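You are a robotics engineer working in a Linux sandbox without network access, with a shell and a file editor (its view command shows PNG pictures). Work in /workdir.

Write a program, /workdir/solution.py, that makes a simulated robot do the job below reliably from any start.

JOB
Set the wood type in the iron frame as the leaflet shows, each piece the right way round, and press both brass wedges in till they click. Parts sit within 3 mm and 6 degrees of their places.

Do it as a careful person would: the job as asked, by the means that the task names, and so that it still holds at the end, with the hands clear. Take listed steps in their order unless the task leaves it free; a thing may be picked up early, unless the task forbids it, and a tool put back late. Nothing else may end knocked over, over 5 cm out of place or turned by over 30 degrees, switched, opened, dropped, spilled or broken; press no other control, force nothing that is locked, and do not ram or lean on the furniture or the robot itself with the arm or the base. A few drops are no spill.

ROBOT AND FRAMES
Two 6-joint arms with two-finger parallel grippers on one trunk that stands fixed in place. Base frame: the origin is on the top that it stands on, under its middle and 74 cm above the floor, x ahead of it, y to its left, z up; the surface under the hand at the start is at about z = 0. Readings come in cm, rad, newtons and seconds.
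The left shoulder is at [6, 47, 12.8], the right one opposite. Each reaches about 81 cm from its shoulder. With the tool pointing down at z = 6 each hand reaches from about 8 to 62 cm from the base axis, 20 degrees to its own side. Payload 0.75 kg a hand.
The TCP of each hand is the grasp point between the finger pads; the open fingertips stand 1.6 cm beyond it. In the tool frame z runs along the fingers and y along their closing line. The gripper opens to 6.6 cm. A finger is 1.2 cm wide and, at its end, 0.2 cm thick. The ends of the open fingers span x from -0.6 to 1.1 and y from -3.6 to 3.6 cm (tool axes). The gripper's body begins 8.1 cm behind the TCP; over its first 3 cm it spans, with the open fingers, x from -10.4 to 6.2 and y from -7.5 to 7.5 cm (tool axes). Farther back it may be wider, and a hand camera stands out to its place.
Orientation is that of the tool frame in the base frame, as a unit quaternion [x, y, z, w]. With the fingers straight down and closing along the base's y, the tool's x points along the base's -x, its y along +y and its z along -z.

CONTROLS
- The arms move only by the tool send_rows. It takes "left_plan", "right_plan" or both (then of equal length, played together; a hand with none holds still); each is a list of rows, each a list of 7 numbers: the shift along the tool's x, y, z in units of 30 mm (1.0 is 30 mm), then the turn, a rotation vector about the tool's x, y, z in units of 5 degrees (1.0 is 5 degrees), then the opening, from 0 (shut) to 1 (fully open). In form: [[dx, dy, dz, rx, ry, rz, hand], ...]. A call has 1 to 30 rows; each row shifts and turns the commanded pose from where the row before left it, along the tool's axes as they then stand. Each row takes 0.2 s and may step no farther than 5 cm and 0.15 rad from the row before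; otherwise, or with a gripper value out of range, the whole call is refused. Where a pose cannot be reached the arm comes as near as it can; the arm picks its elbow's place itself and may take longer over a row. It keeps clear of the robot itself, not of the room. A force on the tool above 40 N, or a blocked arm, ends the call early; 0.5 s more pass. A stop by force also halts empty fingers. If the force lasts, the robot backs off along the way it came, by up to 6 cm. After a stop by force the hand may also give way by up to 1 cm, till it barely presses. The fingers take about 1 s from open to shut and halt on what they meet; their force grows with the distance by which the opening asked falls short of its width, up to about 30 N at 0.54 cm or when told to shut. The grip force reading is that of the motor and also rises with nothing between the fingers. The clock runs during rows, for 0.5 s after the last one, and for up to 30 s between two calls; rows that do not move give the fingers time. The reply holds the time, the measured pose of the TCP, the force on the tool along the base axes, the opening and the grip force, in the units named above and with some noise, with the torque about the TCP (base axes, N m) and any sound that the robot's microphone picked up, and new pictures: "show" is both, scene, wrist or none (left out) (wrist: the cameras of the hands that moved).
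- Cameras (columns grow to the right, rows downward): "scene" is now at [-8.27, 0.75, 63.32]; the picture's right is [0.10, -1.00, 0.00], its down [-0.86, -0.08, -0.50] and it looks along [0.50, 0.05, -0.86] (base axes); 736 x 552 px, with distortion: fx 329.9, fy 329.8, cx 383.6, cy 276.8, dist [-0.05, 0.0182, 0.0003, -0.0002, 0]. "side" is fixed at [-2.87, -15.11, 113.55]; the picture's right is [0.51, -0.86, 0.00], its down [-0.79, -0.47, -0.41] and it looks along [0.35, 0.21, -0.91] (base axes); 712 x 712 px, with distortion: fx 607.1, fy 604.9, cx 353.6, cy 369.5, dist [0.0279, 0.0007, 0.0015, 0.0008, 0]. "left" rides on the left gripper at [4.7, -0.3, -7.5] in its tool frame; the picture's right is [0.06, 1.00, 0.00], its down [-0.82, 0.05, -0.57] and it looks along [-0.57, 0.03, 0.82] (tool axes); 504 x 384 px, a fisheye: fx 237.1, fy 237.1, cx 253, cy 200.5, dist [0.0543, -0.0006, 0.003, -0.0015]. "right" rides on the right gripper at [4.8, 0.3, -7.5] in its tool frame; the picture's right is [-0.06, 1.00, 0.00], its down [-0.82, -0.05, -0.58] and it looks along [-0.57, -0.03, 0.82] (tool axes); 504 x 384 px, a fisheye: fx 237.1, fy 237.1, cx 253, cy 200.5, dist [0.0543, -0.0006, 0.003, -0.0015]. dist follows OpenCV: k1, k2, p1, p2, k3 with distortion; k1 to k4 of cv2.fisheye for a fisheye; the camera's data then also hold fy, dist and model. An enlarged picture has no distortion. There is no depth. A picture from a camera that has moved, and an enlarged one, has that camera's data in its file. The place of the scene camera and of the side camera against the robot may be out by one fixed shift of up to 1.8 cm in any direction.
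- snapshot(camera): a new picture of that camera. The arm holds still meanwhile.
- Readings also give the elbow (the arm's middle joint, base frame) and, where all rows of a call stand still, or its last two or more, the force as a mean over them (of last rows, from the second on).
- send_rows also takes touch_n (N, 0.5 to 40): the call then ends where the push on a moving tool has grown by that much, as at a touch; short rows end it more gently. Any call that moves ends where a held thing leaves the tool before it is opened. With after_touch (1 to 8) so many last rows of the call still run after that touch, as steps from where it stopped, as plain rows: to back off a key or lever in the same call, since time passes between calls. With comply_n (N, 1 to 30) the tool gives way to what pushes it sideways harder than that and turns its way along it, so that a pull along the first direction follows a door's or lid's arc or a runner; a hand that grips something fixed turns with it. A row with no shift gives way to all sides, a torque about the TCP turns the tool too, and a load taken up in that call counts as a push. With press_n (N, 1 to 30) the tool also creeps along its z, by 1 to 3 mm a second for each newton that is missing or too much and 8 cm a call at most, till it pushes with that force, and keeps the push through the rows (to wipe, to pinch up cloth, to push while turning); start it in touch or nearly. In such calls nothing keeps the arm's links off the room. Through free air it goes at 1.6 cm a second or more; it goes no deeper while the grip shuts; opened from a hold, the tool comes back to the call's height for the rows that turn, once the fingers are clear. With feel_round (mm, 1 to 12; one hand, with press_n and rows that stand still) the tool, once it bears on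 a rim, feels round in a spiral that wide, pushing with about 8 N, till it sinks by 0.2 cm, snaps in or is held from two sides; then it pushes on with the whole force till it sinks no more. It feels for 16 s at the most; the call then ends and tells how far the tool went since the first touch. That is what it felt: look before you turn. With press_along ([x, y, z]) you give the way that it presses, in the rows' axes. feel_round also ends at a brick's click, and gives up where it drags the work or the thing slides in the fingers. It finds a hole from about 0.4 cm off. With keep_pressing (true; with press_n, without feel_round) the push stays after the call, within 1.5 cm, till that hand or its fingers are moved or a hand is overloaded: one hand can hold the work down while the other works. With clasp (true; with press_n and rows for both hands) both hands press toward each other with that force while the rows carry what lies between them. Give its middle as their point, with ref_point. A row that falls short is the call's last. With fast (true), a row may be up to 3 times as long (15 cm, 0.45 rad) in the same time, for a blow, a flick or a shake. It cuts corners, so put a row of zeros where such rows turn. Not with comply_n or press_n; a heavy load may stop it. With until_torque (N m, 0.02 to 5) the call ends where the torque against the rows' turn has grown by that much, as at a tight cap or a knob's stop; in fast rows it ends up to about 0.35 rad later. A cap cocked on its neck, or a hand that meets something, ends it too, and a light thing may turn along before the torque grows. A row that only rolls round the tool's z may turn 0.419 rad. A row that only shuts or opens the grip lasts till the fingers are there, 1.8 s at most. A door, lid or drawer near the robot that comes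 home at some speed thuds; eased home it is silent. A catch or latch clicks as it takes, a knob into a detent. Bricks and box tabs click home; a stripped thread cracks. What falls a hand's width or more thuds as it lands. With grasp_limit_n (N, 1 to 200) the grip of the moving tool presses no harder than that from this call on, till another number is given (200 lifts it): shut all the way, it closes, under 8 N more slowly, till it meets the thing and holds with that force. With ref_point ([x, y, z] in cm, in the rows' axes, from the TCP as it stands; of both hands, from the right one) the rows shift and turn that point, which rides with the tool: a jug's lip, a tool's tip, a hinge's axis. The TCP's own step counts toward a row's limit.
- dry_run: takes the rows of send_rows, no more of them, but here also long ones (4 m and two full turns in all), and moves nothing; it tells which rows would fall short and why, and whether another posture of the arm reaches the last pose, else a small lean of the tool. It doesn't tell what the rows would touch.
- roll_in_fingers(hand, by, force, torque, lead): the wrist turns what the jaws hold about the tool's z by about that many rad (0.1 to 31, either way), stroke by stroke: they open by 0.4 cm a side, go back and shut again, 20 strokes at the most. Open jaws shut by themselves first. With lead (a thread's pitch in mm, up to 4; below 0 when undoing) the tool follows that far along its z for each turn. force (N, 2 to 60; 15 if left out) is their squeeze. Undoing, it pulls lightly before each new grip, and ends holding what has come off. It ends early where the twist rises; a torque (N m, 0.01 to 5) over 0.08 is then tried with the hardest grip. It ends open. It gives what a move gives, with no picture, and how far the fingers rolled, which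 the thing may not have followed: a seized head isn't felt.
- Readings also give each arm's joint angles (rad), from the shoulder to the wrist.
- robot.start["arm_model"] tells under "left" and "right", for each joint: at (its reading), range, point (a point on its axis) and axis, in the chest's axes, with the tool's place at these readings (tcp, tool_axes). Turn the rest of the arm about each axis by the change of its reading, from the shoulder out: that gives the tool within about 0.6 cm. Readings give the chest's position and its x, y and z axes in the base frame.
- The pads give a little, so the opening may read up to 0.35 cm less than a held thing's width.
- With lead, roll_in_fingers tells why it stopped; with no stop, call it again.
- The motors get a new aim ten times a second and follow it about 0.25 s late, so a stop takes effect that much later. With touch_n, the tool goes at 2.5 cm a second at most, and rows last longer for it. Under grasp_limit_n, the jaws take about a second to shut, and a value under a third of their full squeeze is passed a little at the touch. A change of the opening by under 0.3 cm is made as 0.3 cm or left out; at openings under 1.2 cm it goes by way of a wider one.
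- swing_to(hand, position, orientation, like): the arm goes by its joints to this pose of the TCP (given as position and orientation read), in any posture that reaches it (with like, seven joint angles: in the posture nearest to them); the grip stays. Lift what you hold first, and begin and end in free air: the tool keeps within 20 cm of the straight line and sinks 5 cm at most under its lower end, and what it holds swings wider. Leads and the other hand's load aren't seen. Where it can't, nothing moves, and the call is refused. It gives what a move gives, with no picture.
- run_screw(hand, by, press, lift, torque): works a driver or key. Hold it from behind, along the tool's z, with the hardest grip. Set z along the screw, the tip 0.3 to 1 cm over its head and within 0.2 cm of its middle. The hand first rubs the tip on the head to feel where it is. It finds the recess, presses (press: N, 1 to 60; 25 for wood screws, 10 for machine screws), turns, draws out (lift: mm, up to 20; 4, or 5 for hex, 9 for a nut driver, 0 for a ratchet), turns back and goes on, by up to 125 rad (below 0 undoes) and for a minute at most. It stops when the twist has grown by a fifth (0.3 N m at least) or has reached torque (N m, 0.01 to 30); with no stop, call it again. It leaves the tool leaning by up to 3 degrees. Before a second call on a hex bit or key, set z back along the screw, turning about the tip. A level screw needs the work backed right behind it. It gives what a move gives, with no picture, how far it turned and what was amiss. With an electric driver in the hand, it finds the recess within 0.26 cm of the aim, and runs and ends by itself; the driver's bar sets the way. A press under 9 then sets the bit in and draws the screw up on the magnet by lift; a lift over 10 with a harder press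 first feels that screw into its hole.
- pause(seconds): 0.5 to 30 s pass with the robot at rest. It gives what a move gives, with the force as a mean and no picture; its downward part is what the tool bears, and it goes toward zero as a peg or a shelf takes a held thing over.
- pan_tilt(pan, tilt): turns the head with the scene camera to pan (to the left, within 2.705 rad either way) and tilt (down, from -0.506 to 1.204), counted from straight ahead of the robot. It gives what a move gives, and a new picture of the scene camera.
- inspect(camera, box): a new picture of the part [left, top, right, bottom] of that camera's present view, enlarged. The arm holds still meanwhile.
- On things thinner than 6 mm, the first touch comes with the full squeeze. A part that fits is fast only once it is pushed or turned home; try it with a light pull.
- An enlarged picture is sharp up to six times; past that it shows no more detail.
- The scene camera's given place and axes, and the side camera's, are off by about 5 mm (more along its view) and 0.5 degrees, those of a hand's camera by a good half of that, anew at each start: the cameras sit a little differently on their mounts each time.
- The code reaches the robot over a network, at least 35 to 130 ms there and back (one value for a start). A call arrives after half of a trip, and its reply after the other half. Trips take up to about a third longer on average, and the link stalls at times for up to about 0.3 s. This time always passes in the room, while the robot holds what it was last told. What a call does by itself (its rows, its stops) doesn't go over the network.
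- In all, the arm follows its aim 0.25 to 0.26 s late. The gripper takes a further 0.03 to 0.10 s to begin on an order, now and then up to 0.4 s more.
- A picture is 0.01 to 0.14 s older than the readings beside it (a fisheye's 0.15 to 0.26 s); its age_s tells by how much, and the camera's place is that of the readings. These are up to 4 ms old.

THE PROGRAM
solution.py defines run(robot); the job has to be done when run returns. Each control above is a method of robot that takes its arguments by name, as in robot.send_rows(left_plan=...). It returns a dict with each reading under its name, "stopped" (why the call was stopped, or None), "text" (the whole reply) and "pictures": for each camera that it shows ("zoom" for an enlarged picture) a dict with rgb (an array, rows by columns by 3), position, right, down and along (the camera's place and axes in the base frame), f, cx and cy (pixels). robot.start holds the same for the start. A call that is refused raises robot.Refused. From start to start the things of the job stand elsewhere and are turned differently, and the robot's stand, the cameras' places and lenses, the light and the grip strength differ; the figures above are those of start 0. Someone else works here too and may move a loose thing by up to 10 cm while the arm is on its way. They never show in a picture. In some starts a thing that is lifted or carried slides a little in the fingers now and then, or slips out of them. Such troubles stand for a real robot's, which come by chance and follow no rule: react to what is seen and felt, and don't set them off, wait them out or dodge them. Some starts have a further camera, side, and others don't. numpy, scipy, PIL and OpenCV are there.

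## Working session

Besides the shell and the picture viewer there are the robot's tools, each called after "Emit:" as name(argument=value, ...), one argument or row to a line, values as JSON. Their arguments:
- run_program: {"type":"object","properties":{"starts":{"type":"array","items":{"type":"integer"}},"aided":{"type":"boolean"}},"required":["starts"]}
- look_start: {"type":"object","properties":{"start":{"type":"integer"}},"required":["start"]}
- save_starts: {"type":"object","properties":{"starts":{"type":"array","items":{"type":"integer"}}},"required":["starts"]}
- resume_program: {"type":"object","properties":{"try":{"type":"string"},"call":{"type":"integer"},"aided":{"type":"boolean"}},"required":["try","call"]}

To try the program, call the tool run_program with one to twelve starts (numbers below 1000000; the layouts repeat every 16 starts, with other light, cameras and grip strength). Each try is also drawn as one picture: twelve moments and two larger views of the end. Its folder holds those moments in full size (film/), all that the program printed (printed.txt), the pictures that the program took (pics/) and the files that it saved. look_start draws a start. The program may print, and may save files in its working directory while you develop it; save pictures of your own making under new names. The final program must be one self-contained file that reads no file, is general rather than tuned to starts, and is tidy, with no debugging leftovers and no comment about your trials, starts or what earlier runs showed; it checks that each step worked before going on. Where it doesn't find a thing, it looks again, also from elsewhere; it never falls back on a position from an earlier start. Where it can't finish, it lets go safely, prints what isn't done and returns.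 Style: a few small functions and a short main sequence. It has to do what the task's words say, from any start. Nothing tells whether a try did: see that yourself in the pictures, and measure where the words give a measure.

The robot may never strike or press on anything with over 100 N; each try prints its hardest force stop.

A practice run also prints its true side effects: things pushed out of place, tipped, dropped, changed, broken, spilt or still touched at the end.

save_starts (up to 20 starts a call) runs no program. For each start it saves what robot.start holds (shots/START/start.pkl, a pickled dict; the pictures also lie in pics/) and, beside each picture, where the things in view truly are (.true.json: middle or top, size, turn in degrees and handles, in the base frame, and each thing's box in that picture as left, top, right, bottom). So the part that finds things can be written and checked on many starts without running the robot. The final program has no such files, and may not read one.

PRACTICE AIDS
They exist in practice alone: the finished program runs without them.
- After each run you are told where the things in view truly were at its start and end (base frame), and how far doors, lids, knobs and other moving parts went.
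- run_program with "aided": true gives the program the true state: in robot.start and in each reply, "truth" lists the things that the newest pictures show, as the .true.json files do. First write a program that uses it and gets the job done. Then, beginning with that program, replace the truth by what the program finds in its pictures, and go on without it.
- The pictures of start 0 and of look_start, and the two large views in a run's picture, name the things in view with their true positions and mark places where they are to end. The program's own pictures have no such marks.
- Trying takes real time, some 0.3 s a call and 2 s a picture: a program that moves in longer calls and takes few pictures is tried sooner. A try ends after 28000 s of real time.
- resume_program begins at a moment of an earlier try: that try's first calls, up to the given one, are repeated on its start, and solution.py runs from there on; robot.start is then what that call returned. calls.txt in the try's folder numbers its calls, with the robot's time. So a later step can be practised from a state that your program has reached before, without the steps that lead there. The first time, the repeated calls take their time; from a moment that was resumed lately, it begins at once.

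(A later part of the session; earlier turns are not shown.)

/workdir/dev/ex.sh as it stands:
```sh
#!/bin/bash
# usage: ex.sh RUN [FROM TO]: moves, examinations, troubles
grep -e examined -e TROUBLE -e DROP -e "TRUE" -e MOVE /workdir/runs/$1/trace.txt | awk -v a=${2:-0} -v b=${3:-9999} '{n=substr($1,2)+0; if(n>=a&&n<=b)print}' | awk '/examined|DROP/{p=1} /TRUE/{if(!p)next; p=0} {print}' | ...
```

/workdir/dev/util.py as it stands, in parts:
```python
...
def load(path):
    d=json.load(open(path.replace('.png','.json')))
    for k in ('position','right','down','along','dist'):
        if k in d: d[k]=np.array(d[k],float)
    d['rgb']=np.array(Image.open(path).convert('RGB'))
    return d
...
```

Emit:
run_program(
  starts=[0,2,5,6,8,13],
  aided=true,
)

```text
start 0: the program ran to its end; ended at 2234 s after 971 calls; force stops 0; side effects: none; picture: runs/040_start0/film.png
truly, at the start (base frame, cm): star type block middle [16.2, 28.3, 1.2], turned -61.0 degrees; letter s type block middle [43.1, 44.9, 1.2], turned 151.0 degrees; letter k type block middle [15.9, 22.1, 1.2], turned 122.0 degrees; letter n type block middle [31.8, 52.8, 1.2], turned -43.0 degrees; letter a type block middle [26.3, 47.2, 1.2], turned 87.0 degrees; letter h type block middle [30.9, 26.8, 1.2], turned 162.0 degrees; letter t type block middle [42.9, 32.6, 1.2], turned 56.0 degrees; heart type block middle [18.0, 14.2, 1.2], turned -5.0 degrees; diamond border strip middle [25.1, -12.3, 1.2], turned -8.0 degrees; spacing stick middle [35.3, -32.7, 0.7], turned -157.0 degrees; spacing stick middle [35.8, -22.5, 0.7], turned -2.0 degrees; long brass wedge middle [31.8, -44.2, 0.9], turned -135.0 degrees; short brass wedge middle [44.9, -46.5, 0.9], turned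 -168.0 degrees; type layout card middle [64.9, 26.4, 10.7], turned -98.0 degrees; leaflet middle [63.8, -16.6, 13.3], turned -88.0 degrees
truly, at the end (base frame, cm): star type block middle [35.1, 14.5, 3.2], turned -90.0 degrees; letter s type block middle [35.1, 12.1, 3.2], turned 90.0 degrees; letter k type block middle [35.1, 9.5, 3.2], turned -90.0 degrees; letter n type block middle [35.1, 6.8, 3.2], turned -90.0 degrees; letter a type block middle [35.1, 3.9, 3.2], turned -90.0 degrees; letter h type block middle [35.1, 1.1, 3.2], turned -90.0 degrees; letter t type block middle [35.1, -1.4, 3.2], turned -90.0 degrees; heart type block middle [35.1, -3.7, 3.2], turned -90.0 degrees; diamond border strip middle [40.0, 5.0, 3.2], turned 90.0 degrees; spacing stick middle [38.3, 5.0, 2.7], turned -90.0 degrees; spacing stick middle [32.0, 5.0, 2.7], turned -90.0 degrees; long brass wedge middle [29.9, 5.0, 3.1], turned 90.0 degrees; short brass wedge middle [35.1, -5.8, 3.1], turned -89.0 degrees
Looking again, because DROPPED diamond strip.
Looking again, because DROPPED star block.
Looking again, because DROPPED A block.
Looking again, because the A block is not where it was.
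Looking again, because the right hand met something on its way down.
Looking again, because DROPPED long wedge.
The type is set, and both wedges have clicked.

start 2: the program ran to its end; ended at 2092 s after 934 calls; force stops 0; side effects: none; picture: runs/040_start2/film.png
truly, at the start (base frame, cm): star type block middle [39.9, 39.8, 1.2], turned 36.0 degrees; letter s type block middle [49.3, 7.9, 1.2], turned 156.0 degrees; letter k type block middle [23.7, 17.9, 1.2], turned 110.0 degrees; letter n type block middle [38.0, 33.4, 1.2], turned 74.0 degrees; letter a type block middle [38.0, 14.7, 1.2], turned 63.0 degrees; letter h type block middle [30.6, 30.0, 1.2], turned 25.0 degrees; letter t type block middle [18.9, 6.6, 1.2], turned 52.0 degrees; heart type block middle [16.2, 29.6, 1.2], turned -144.0 degrees; diamond border strip middle [41.1, -27.1, 1.2], turned -179.0 degrees; spacing stick middle [19.5, -11.5, 0.7], turned -103.0 degrees; spacing stick middle [24.8, -37.3, 0.7], turned 7.0 degrees; long brass wedge middle [40.1, -50.4, 0.9], turned 49.0 degrees; short brass wedge middle [46.2, -51.2, 0.9], turned 40.0 degrees; type layout card middle [65.0, 20.2, 10.7], turned -100.0 degrees; leaflet middle [64.6, -29.4, 13.3], turned -94.0 degrees
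truly, at the end (base frame, cm): star type block middle [35.1, 4.5, 3.2], turned -90.0 degrees; letter s type block middle [35.1, 2.1, 3.2], turned 90.0 degrees; letter k type block middle [35.1, -0.5, 3.2], turned -90.0 degrees; letter n type block middle [35.1, -3.2, 3.2], turned 90.0 degrees; letter a type block middle [35.1, -6.1, 3.2], turned -90.0 degrees; letter h type block middle [35.1, -8.9, 3.2], turned 90.0 degrees; letter t type block middle [35.1, -11.4, 3.2], turned -90.0 degrees; heart type block middle [35.1, -13.7, 3.2], turned -90.0 degrees; diamond border strip middle [39.9, -5.1, 3.2], turned -90.0 degrees; spacing stick middle [32.0, -5.0, 2.7], turned -90.0 degrees; spacing stick middle [38.3, -5.0, 2.7], turned 90.0 degrees; long brass wedge middle [29.9, -5.0, 3.1], turned 91.0 degrees; short brass wedge middle [35.1, -15.9, 3.1], turned -90.0 degrees
Looking again, because the diamond strip is not where it was.
Looking again, because DROPPED diamond strip.
Looking again, because DROPPED star block.
Looking again, because DROPPED T block.
Looking again, because DROPPED long wedge.
Looking again, because the short wedge is not where it was.
The type is set, and both wedges have clicked.

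start 5: the program ran to its end; ended at 2391 s after 1011 calls; force stops 0; side effects: none; picture: runs/040_start5/film.png
truly, at the start (base frame, cm): star type block middle [30.4, 51.4, 1.2], turned 11.0 degrees; letter s type block middle [42.5, 21.4, 1.2], turned 95.0 degrees; letter k type block middle [11.1, -4.9, 1.2], turned 170.0 degrees; letter n type block middle [46.9, 47.4, 1.2], turned 147.0 degrees; letter a type block middle [35.9, 46.1, 1.2], turned -174.0 degrees; letter h type block middle [24.7, 28.0, 1.2], turned 139.0 degrees; letter t type block middle [29.9, 35.7, 1.2], turned 12.0 degrees; heart type block middle [11.5, 12.6, 1.2], turned 73.0 degrees; diamond border strip middle [32.2, -18.4, 1.2], turned 174.0 degrees; spacing stick middle [21.5, -24.0, 0.7], turned 174.0 degrees; spacing stick middle [26.9, -36.1, 0.7], turned 2.0 degrees; long brass wedge middle [10.2, -30.6, 0.9], turned 83.0 degrees; short brass wedge middle [42.0, -49.1, 0.9], turned 38.0 degrees; leaflet middle [58.7, -19.4, 13.3], turned -85.0 degrees; type layout card middle [58.1, 22.6, 10.7], turned -84.0 degrees
truly, at the end (base frame, cm): star type block middle [30.2, 9.5, 3.2], turned -90.0 degrees; letter s type block middle [30.2, 7.1, 3.2], turned 90.0 degrees; letter k type block middle [30.2, 4.5, 3.2], turned -90.0 degrees; letter n type block middle [30.2, 1.8, 3.2], turned 90.0 degrees; letter a type block middle [30.1, -1.1, 3.2], turned -90.0 degrees; letter h type block middle [30.1, -3.9, 3.2], turned 90.0 degrees; letter t type block middle [30.1, -6.4, 3.2], turned -90.0 degrees; heart type block middle [30.1, -8.7, 3.2], turned -90.0 degrees; diamond border strip middle [35.0, 0.0, 3.2], turned 90.0 degrees; spacing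 stick middle [33.3, 0.0, 2.7], turned 90.0 degrees; spacing stick middle [27.0, 0.0, 2.7], turned 90.0 degrees; long brass wedge middle [24.9, 0.0, 3.1], turned 90.0 degrees; short brass wedge middle [30.1, -10.8, 3.1], turned -92.0 degrees
Looking again, because DROPPED far stick.
Looking again, because the near stick is not where it was.
Looking again, because DROPPED A block.
Looking again, because the right hand met something on its way down.
Looking again, because no hand can get at the A block.
Looking again, because DROPPED heart block.
Looking again, because DROPPED long wedge.
The type is set, and both wedges have clicked.

start 6: the program ran to its end; ended at 2068 s after 912 calls; force stops 0; side effects: none; picture: runs/040_start6/film.png
truly, at the start (base frame, cm): star type block middle [22.8, 20.4, 1.2], turned 3.0 degrees; letter s type block middle [38.4, 39.7, 1.2], turned -99.0 degrees; letter k type block middle [31.9, 49.5, 1.2], turned -15.0 degrees; letter n type block middle [27.1, 35.9, 1.2], turned 74.0 degrees; letter a type block middle [47.8, 21.7, 1.2], turned 113.0 degrees; letter h type block middle [10.5, 3.6, 1.2], turned -81.0 degrees; letter t type block middle [29.4, 24.4, 1.2], turned -47.0 degrees; heart type block middle [43.2, 8.6, 1.2], turned 148.0 degrees; diamond border strip middle [27.4, -21.7, 1.2], turned 5.0 degrees; spacing stick middle [32.3, -27.0, 0.7], turned -5.0 degrees; spacing stick middle [34.0, -51.0, 0.7], turned -11.0 degrees; long brass wedge middle [23.1, -34.0, 0.9], turned 112.0 degrees; short brass wedge middle [34.6, -40.4, 0.9], turned -153.0 degrees; type layout card middle [62.2, 19.2, 10.7], turned -86.0 degrees; leaflet middle [58.6, -25.7, 13.3], turned -83.0 degrees
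truly, at the end (base frame, cm): star type block middle [30.2, 9.5, 3.2], turned -90.0 degrees; letter s type block middle [30.2, 7.1, 3.2], turned -90.0 degrees; letter k type block middle [30.1, 4.5, 3.2], turned -90.0 degrees; letter n type block middle [30.1, 1.8, 3.2], turned 90.0 degrees; letter a type block middle [30.1, -1.1, 3.2], turned -90.0 degrees; letter h type block middle [30.1, -3.9, 3.2], turned -90.0 degrees; letter t type block middle [30.1, -6.4, 3.2], turned -90.0 degrees; heart type block middle [30.1, -8.7, 3.2], turned -90.0 degrees; diamond border strip middle [35.0, 0.0, 3.2], turned 90.0 degrees; spacing stick middle [27.0, 0.0, 2.7], turned 90.0 degrees; spacing stick middle [33.3, 0.0, 2.7], turned -90.0 degrees; long brass wedge middle [24.9, 0.0, 3.1], turned -90.0 degrees; short brass wedge middle [30.1, -10.9, 3.1], turned -90.0 degrees; leaflet middle [58.6, -25.7, 13.3], turned -83.0 degrees
Looking again, because DROPPED far stick.
Looking again, because the far stick does not close up.
Looking again, because DROPPED star block.
Looking again, because DROPPED H block.
Looking again, because DROPPED long wedge.
The type is set, and both wedges have clicked.

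start 8: the program ran to its end; ended at 2738 s after 1079 calls; force stops 0; side effects: none; picture: runs/040_start8/film.png
truly, at the start (base frame, cm): star type block middle [14.6, -9.7, 1.2], turned -105.0 degrees; letter s type block middle [22.2, 30.8, 1.2], turned -51.0 degrees; letter k type block middle [23.2, 24.3, 1.2], turned -2.0 degrees; letter n type block middle [36.6, 44.0, 1.2], turned 98.0 degrees; letter a type block middle [28.8, 21.1, 1.2], turned -176.0 degrees; letter h type block middle [11.0, 32.9, 1.2], turned 69.0 degrees; letter t type block middle [51.5, 28.4, 1.2], turned 115.0 degrees; heart type block middle [43.5, 13.6, 1.2], turned 31.0 degrees; diamond border strip middle [18.8, -25.1, 1.2], turned -62.0 degrees; spacing stick middle [37.4, -28.1, 0.7], turned -162.0 degrees; spacing stick middle [35.1, -51.3, 0.7], turned -118.0 degrees; long brass wedge middle [22.4, -39.9, 0.9], turned 44.0 degrees; short brass wedge middle [44.6, -42.7, 0.9], turned -78.0 degrees; type layout card middle [64.6, 20.4, 10.7], turned -88.0 degrees; leaflet middle [65.1, -24.9, 13.3], turned -93.0 degrees
truly, at the end (base frame, cm): star type block middle [35.1, 4.5, 3.2], turned -90.0 degrees; letter s type block middle [35.1, 2.1, 3.2], turned -90.0 degrees; letter k type block middle [35.1, -0.5, 3.2], turned -90.0 degrees; letter n type block middle [35.1, -3.2, 3.2], turned 90.0 degrees; letter a type block middle [35.1, -6.1, 3.2], turned -90.0 degrees; letter h type block middle [35.1, -8.9, 3.2], turned -90.0 degrees; letter t type block middle [35.1, -11.4, 3.2], turned -90.0 degrees; heart type block middle [35.1, -13.7, 3.2], turned -90.0 degrees; diamond border strip middle [39.9, -5.0, 3.2], turned 90.0 degrees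; spacing stick middle [38.3, -5.0, 2.7], turned -90.0 degrees; spacing stick middle [32.0, -5.1, 2.7], turned -90.0 degrees; long brass wedge middle [29.9, -5.0, 3.1], turned 90.0 degrees; short brass wedge middle [35.6, -15.8, 3.8], turned -91.0 degrees
Looking again, because DROPPED diamond strip.
Looking again, because DROPPED S block.
Looking again, because no hand can get at the S block.
Looking again, because the left hand met something on its way down.
Looking again, because no hand can get at the S block.
Looking again, because the right hand met something on its way down.
Looking again, because no hand can get at the S block.
Looking again, because the fingers missed the S block.
Looking again, because DROPPED N block.
Looking again, because DROPPED short wedge.
Looking again, because no hand can get at the short wedge.
Looking again, because no hand can get at the short wedge.
Looking again, because no hand can get at the short wedge.
Looking again, because no hand can get at the short wedge.
Not done: the short wedge is not in its place.

start 13: the program ran to its end; ended at 2683 s after 1111 calls; force stops 2, the hardest at 40 N; side effects: none; picture: runs/040_start13/film.png
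truly, at the start (base frame, cm): star type block middle [18.0, 12.2, 1.2], turned 102.0 degrees; letter s type block middle [13.2, 30.3, 1.2], turned 135.0 degrees; letter k type block middle [43.8, -11.0, 1.2], turned -11.0 degrees; letter n type block middle [33.7, 18.9, 1.2], turned -18.0 degrees; letter a type block middle [40.2, 48.0, 1.2], turned 140.0 degrees; letter h type block middle [16.8, -9.2, 1.2], turned 154.0 degrees; letter t type block middle [23.3, 23.3, 1.2], turned 147.0 degrees; heart type block middle [43.4, -1.0, 1.2], turned 10.0 degrees; diamond border strip middle [34.8, -20.5, 1.2], turned 4.0 degrees; spacing stick middle [28.2, -27.4, 0.7], turned -14.0 degrees; spacing stick middle [35.2, -41.8, 0.7], turned -15.0 degrees; long brass wedge middle [10.9, -32.6, 0.9], turned -18.0 degrees; short brass wedge middle [31.4, -34.9, 0.9], turned 106.0 degrees; leaflet middle [58.3, -19.8, 13.3], turned -89.0 degrees; type layout card middle [57.5, 26.1, 10.7], turned -85.0 degrees
truly, at the end (base frame, cm): star type block middle [30.2, 9.5, 3.2], turned -90.0 degrees; letter s type block middle [30.2, 7.1, 3.2], turned 90.0 degrees; letter k type block middle [30.1, 4.5, 3.2], turned -90.0 degrees; letter n type block middle [30.1, 1.8, 3.2], turned -90.0 degrees; letter a type block middle [30.1, -1.1, 3.2], turned -90.0 degrees; letter h type block middle [30.1, -3.9, 3.2], turned -90.0 degrees; letter t type block middle [30.1, -6.4, 3.2], turned -90.0 degrees; heart type block middle [30.1, -8.7, 3.2], turned -90.0 degrees; diamond border strip middle [35.0, 0.0, 3.2], turned -90.0 degrees; spacing stick middle [27.0, -0.1, 2.7], turned 90.0 degrees; spacing stick middle [33.3, 0.0, 2.7], turned -90.0 degrees; long brass wedge middle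 [10.9, -32.6, 0.9], turned -18.0 degrees; short brass wedge middle [31.4, -34.9, 0.9], turned 106.0 degrees; type layout card middle [57.5, 26.1, 10.7], turned -85.0 degrees
   self.anchor()
    ~~~~~~~~~~~^^
  File "solution.py", line 632, in anchor
    self.take(self.robot.swing_to(hand=self.side, position=list(T[:3, 3]),
              ~~~~~~~~~~~~~~~~~~~^^^^^^^^^^^^^^^^^^^^^^^^^^^^^^^^^^^^^^^^^
                                  orientation=list(Rotation.from_matrix(T[:3, :3]).as_quat())))
                                  ^^^^^^^^^^^^^^^^^^^^^^^^^^^^^^^^^^^^^^^^^^^^^^^^^^^^^^^^^^^^
  File "solution.py", line 2024, in f
    r=getattr(s.r,name)(**kw); s.add(name,kw,r); return r
           ~~~~~~~~~~~~^^
Refused: it found no way there; nothing moved
Looking again, because the right arm was stopped: out of reach.
Looking again, because it found no way there; nothing moved.
Traceback (most recent call last):
  File "solution.py", line 1993, in run
    get_ready(bench)
    ~~~~~~~~~^^^^^^^
  File "solution.py", line 1933, in get_ready
    clear_hands(bench)
    ~~~~~~~~~~~^^^^^^^
  File "solution.py", line 1928, in clear_hands
    park(bench, arm)
    ~~~~^^^^^^^^^^^^
  File "solution.py", line 1392, in park
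    arm.follow(path or arm.line(arm.aim, up, 3) + arm.line(up, end, 3))
    ~~~~~~~~~~^^^^^^^^^^^^^^^^^^^^^^^^^^^^^^^^^^^^^^^^^^^^^^^^^^^^^^^^^
  File "solution.py", line 606, in follow
    self.anchor()
    ~~~~~~~~~~~^^
  File "solution.py", line 632, in anchor
    self.take(self.robot.swing_to(hand=self.side, position=list(T[:3, 3]),
              ~~~~~~~~~~~~~~~~~~~^^^^^^^^^^^^^^^^^^^^^^^^^^^^^^^^^^^^^^^^^
  File "solution.py", line 2024, in f
    r=getattr(s.r,name)(**kw); s.add(name,kw,r); return r
Refused: it found no way there; nothing moved
Looking again, because the right arm was stopped: stopped in row 30 (right hand): the arm was blocked (arm near the robot's body); the commanded pose is now the measured one.
Trouble in clearing the right hand: it found no way there; nothing moved.
Not done: the long wedge is not in its place.
Not done: the short wedge is not in its place.
```

```bash
cd /workdir/dev && ./ex.sh 040_start13 | tail -32; python - <<'E'
import pickle,numpy as np
log=pickle.load(open('/workdir/runs/040_start13/log.pkl','rb'))
for n,(name,kw,d) in enumerate(log):
    if d.get('stopped') or 'out of reach' in d.get('text','') or n>=len(log)-12:
        print(n,name,len(kw.get('right_plan',[])),d.get('right_position'),np.round(d.get('right_joint angles',[0]),2),d.get('right_force'),(d.get('stopped') or '')[:90], [l[:260] for l in d.get('text','').splitlines() if 'reach' in l])
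E
```

```text
[581 1343] examined H block 3 0.73[0 1. 0 4.09] 0.50[-1. 0 0 3.31] 0.50[1. 0 0 3.32] 0.48[ 1. 0 0 3.31] 0.48[-1. 0 0 3.31]
[581 1343] TRUE letter h type block [29.2, -4.8, 4.1] 49.00 tilt 90 d [0.39 0.8 0.02]
[581 1343] MOVE H block right [ 14. -12. 2.1] 5.04 3.30 0.00 0.00
[605 1413] examined H block 3 0.69[ 0 1. 0 2.11] 0.69[ 0 1. 0 2.11] 0.69[ 0 -1. 0 2.11] 0.60[0 1. 0 2.1] 0.60[ 0 -1. 0 2.1]
[605 1413] TRUE letter h type block [15.0, -12.4, 2.1] 139.00 tilt 90 d [ 0.42 0.7 -0.01]
[605 1413] MOVE H block right [ 14. -12. 1.15] 3.37 4.22 38.00 52.00
[645 1541] examined H block 3 0.57[0 0 1. 1.15] 0.57[0 0 1. 1.15] 0.57[0 0 1. 1.15] 0.41[0 0 -1. 1.14] 0.41[0 0 -1. 1.14]
[645 1541] TRUE letter h type block [14.8, -12.5, 1.2] -90.00 tilt 0 d [0.44 0.69 0.06]
[645 1541] MOVE H block right final 0.51 5.80 0.00 0.00
[671 1588] MOVE T block left final 0.95 5.80 11.00 11.00
[698 1642] MOVE heart block left final 2.40 5.80 33.00 33.00
[718 1686] DROP heart block
[718 1686] TRUE heart type block [30.4, -10.1, 4.0] -112.00 tilt 26 d [ 0.13 -1.74 -2.92]
[718 1686] TROUBLE DROPPED heart block
[734 1734] examined heart block 3 0.80[0 0.5 0.87 4.06] 0.77[0.01 0.51 0.86 3.9 ] 0.69[ 0.02 -0.39 0.92 3.87] 0.62[-0.02 -0.51 -0.86 3.
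[734 1734] TRUE heart type block [30.4, -10.1, 4.0] -112.00 tilt 26 d [ 0.37 0.88 -0.16]
[734 1734] MOVE heart block right [ 14. -12. 1.15] 0.67 3.22 11.03 19.00
[761 1817] examined heart block 3 0.75[ 0 0 1. 1.16] 0.75[ 0 0 1. 1.16] 0.65[ 0 0 -1. 1.14] 0.65[0 0 -1. 1.15] 0.65[0 0 1. 1.16]
[761 1817] TRUE heart type block [15.0, -12.3, 1.2] -68.00 tilt 0 d [0.4 0.75 0.04]
[761 1817] MOVE heart block right final 0.01 5.80 0.00 0.00
[805 1904] MOVE long wedge right [ 14. -12. 0.9] 1.16 3.80 0.00 0.00
[809 1925] TROUBLE the right arm was stopped: out of reach
[842 2020] TROUBLE the right arm was stopped: stopped in row 30 (right hand): the arm was blocked (arm near the robot's body)
[876 2109] TROUBLE the right arm was stopped: stopped in row 29 (right hand): the arm was blocked (arm near the robot's body)
[911 2200] TROUBLE the right arm was stopped: stopped in row 30 (right hand): the arm was blocked (arm near the robot's body)
[947 2292] TROUBLE the right arm was stopped: out of reach
[985 2387] TROUBLE the right arm was stopped: stopped in row 29 (right hand): the arm was blocked (arm near the robot's body)
[1024 2484] TROUBLE the right arm was stopped: stopped in row 30 (right hand): the arm was blocked (arm near the robot's body)
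[1024 2484] TROUBLE it found no way there; nothing moved
[1070 2588] TROUBLE the right arm was stopped: out of reach
[1070 2588] TROUBLE it found no way there; nothing moved
[1108 2683] TROUBLE the right arm was stopped: stopped in row 30 (right hand): the arm was blocked (arm near the robot's body)
167 send_rows 0 [26.23, -44.13, 33.95] [ 0.18 -0.41  0.    1.6  -0.04  2.    0.22] [0.8, 0.0, -0.8] stopped in row 4 (left hand): the force on the tool passed its limit at 40 N (the readings []
176 send_rows 0 [26.23, -44.13, 33.96] [ 0.18 -0.41  0.    1.6  -0.04  2.    0.22] [0.6, 0.8, -0.5] stopped in row 4 (left hand): the force on the tool passed its limit at 40 N (the readings []
809 send_rows 14 [12.53, -33.81, 5.5] [ 1.16 -0.51  0.    2.66 -0.04  1.04  1.51] [-0.5, 1.1, 3.6]  ["right hand out of reach, approached as far as the arm can: row 9 (row 9: the arm would meet the robot's body; short by 0.5 cm and 0.0 rad)"]
842 send_rows 30 [11.98, -37.82, 10.78] [ 1.13 -0.56  0.    2.53 -0.08  1.48  0.02] [-0.2, 0.7, -4.1] stopped in row 30 (right hand): the arm was blocked (arm near the robot's body); the comma ["right hand out of reach, approached as far as the arm can: row 30 (row 30: the arm would meet the robot's body; short by 0.6 cm and 0.017 rad)"]
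876 send_rows 30 [12.08, -37.77, 10.82] [ 1.12 -0.56  0.    2.52 -0.08  1.48  0.02] [-0.5, -0.2, -3.7] stopped in row 29 (right hand): the arm was blocked (arm near the robot's body); the comma []
911 send_rows 30 [11.86, -37.77, 10.65] [ 1.13 -0.56  0.    2.53 -0.07  1.47  0.01] [0.1, 1.2, -4.4] stopped in row 30 (right hand): the arm was blocked (arm near the robot's body); the comma ["right hand out of reach, approached as far as the arm can: row 29 (row 29: the arm would meet the robot's body; short by 0.3 cm and 0.017 rad)"]
947 send_rows 30 [11.52, -37.43, 10.19] [ 1.16 -0.55  0.    2.54 -0.06  1.45  0.01] [-0.2, -0.4, 3.4]  ["right hand out of reach, approached as far as the arm can: row 30 (row 30: the arm would meet the robot's body; short by 0.6 cm and 0.017 rad)"]
985 send_rows 30 [11.95, -37.76, 10.85] [ 1.13 -0.56  0.    2.52 -0.07  1.48  0.02] [-0.1, 0.0, -4.9] stopped in row 29 (right hand): the arm was blocked (arm near the robot's body); the comma []
1024 send_rows 30 [11.91, -37.71, 10.55] [ 1.14 -0.56  0.    2.53 -0.07  1.46  0.01] [-0.9, 1.1, -3.8] stopped in row 30 (right hand): the arm was blocked (arm near the robot's body); the comma ["right hand out of reach, approached as far as the arm can: row 29 (row 29: the arm would meet the robot's body; short by 0.3 cm and 0.017 rad)"]
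1070 send_rows 30 [11.66, -37.4, 10.07] [ 1.16 -0.54  0.    2.54 -0.07  1.44  0.01] [1.4, 0.3, 3.3]  ["right hand out of reach, approached as far as the arm can: row 30 (row 30: the arm would meet the robot's body; short by 0.6 cm and 0.017 rad)"]
1097 send_rows 12 [31.19, -11.79, 8.67] [ 0.97  0.36  0.    1.56 -0.04  1.28  1.01] [-3.5, -5.3, 1.3]  []
1098 snapshot 0 None [0] None  []
1099 send_rows 7 [31.12, -12.09, 5.95] [ 0.97  0.39  0.    1.61 -0.04  1.21  1.  ] [0.3, 1.1, 3.3]  []
1100 send_rows 3 [31.12, -12.09, 5.25] [ 0.97  0.4   0.    1.62 -0.04  1.19  1.  ] [0.4, 0.2, 3.0]  []
1101 send_rows 10 [31.21, -10.9, 4.96] [ 0.98  0.43  0.    1.58 -0.04  1.19  1.02] [-4.1, -7.3, 0.8]  []
1102 send_rows 3 [31.22, -11.43, 5.07] [ 0.97  0.41  0.    1.6  -0.03  1.18  1.01] [6.8, 7.2, -2.1]  []
1103 send_rows 7 [31.3, -11.17, 9.1] [ 0.97  0.37  0.    1.53 -0.03  1.29  1.01] [0.5, 0.9, -3.9]  []
1104 send_rows 30 [27.66, -37.83, 29.36] [ 0.41 -0.36  0.    1.72 -0.02  1.82  0.36] [1.1, 0.0, -4.1]  []
1105 send_rows 12 [26.84, -44.21, 34.2] [ 0.16 -0.4   0.    1.58 -0.03  1.99  0.2 ] [-0.9, -0.5, -4.7]  []
1106 pan_tilt 0 [26.84, -44.21, 34.22] [ 0.16 -0.4   0.    1.58 -0.03  1.99  0.2 ] [-0.3, -0.1, -3.9]  []
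1107 inspect 0 None [0] None  []
1108 send_rows 30 [11.89, -37.78, 10.67] [ 1.13 -0.56  0.    2.53 -0.07  1.47  0.01] [0.1, 1.7, -4.0] stopped in row 30 (right hand): the arm was blocked (arm near the robot's body); the comma ["right hand out of reach, approached as far as the arm can: row 30 (row 30: the arm would meet the robot's body; short by 0.6 cm and 0.017 rad)"]
```

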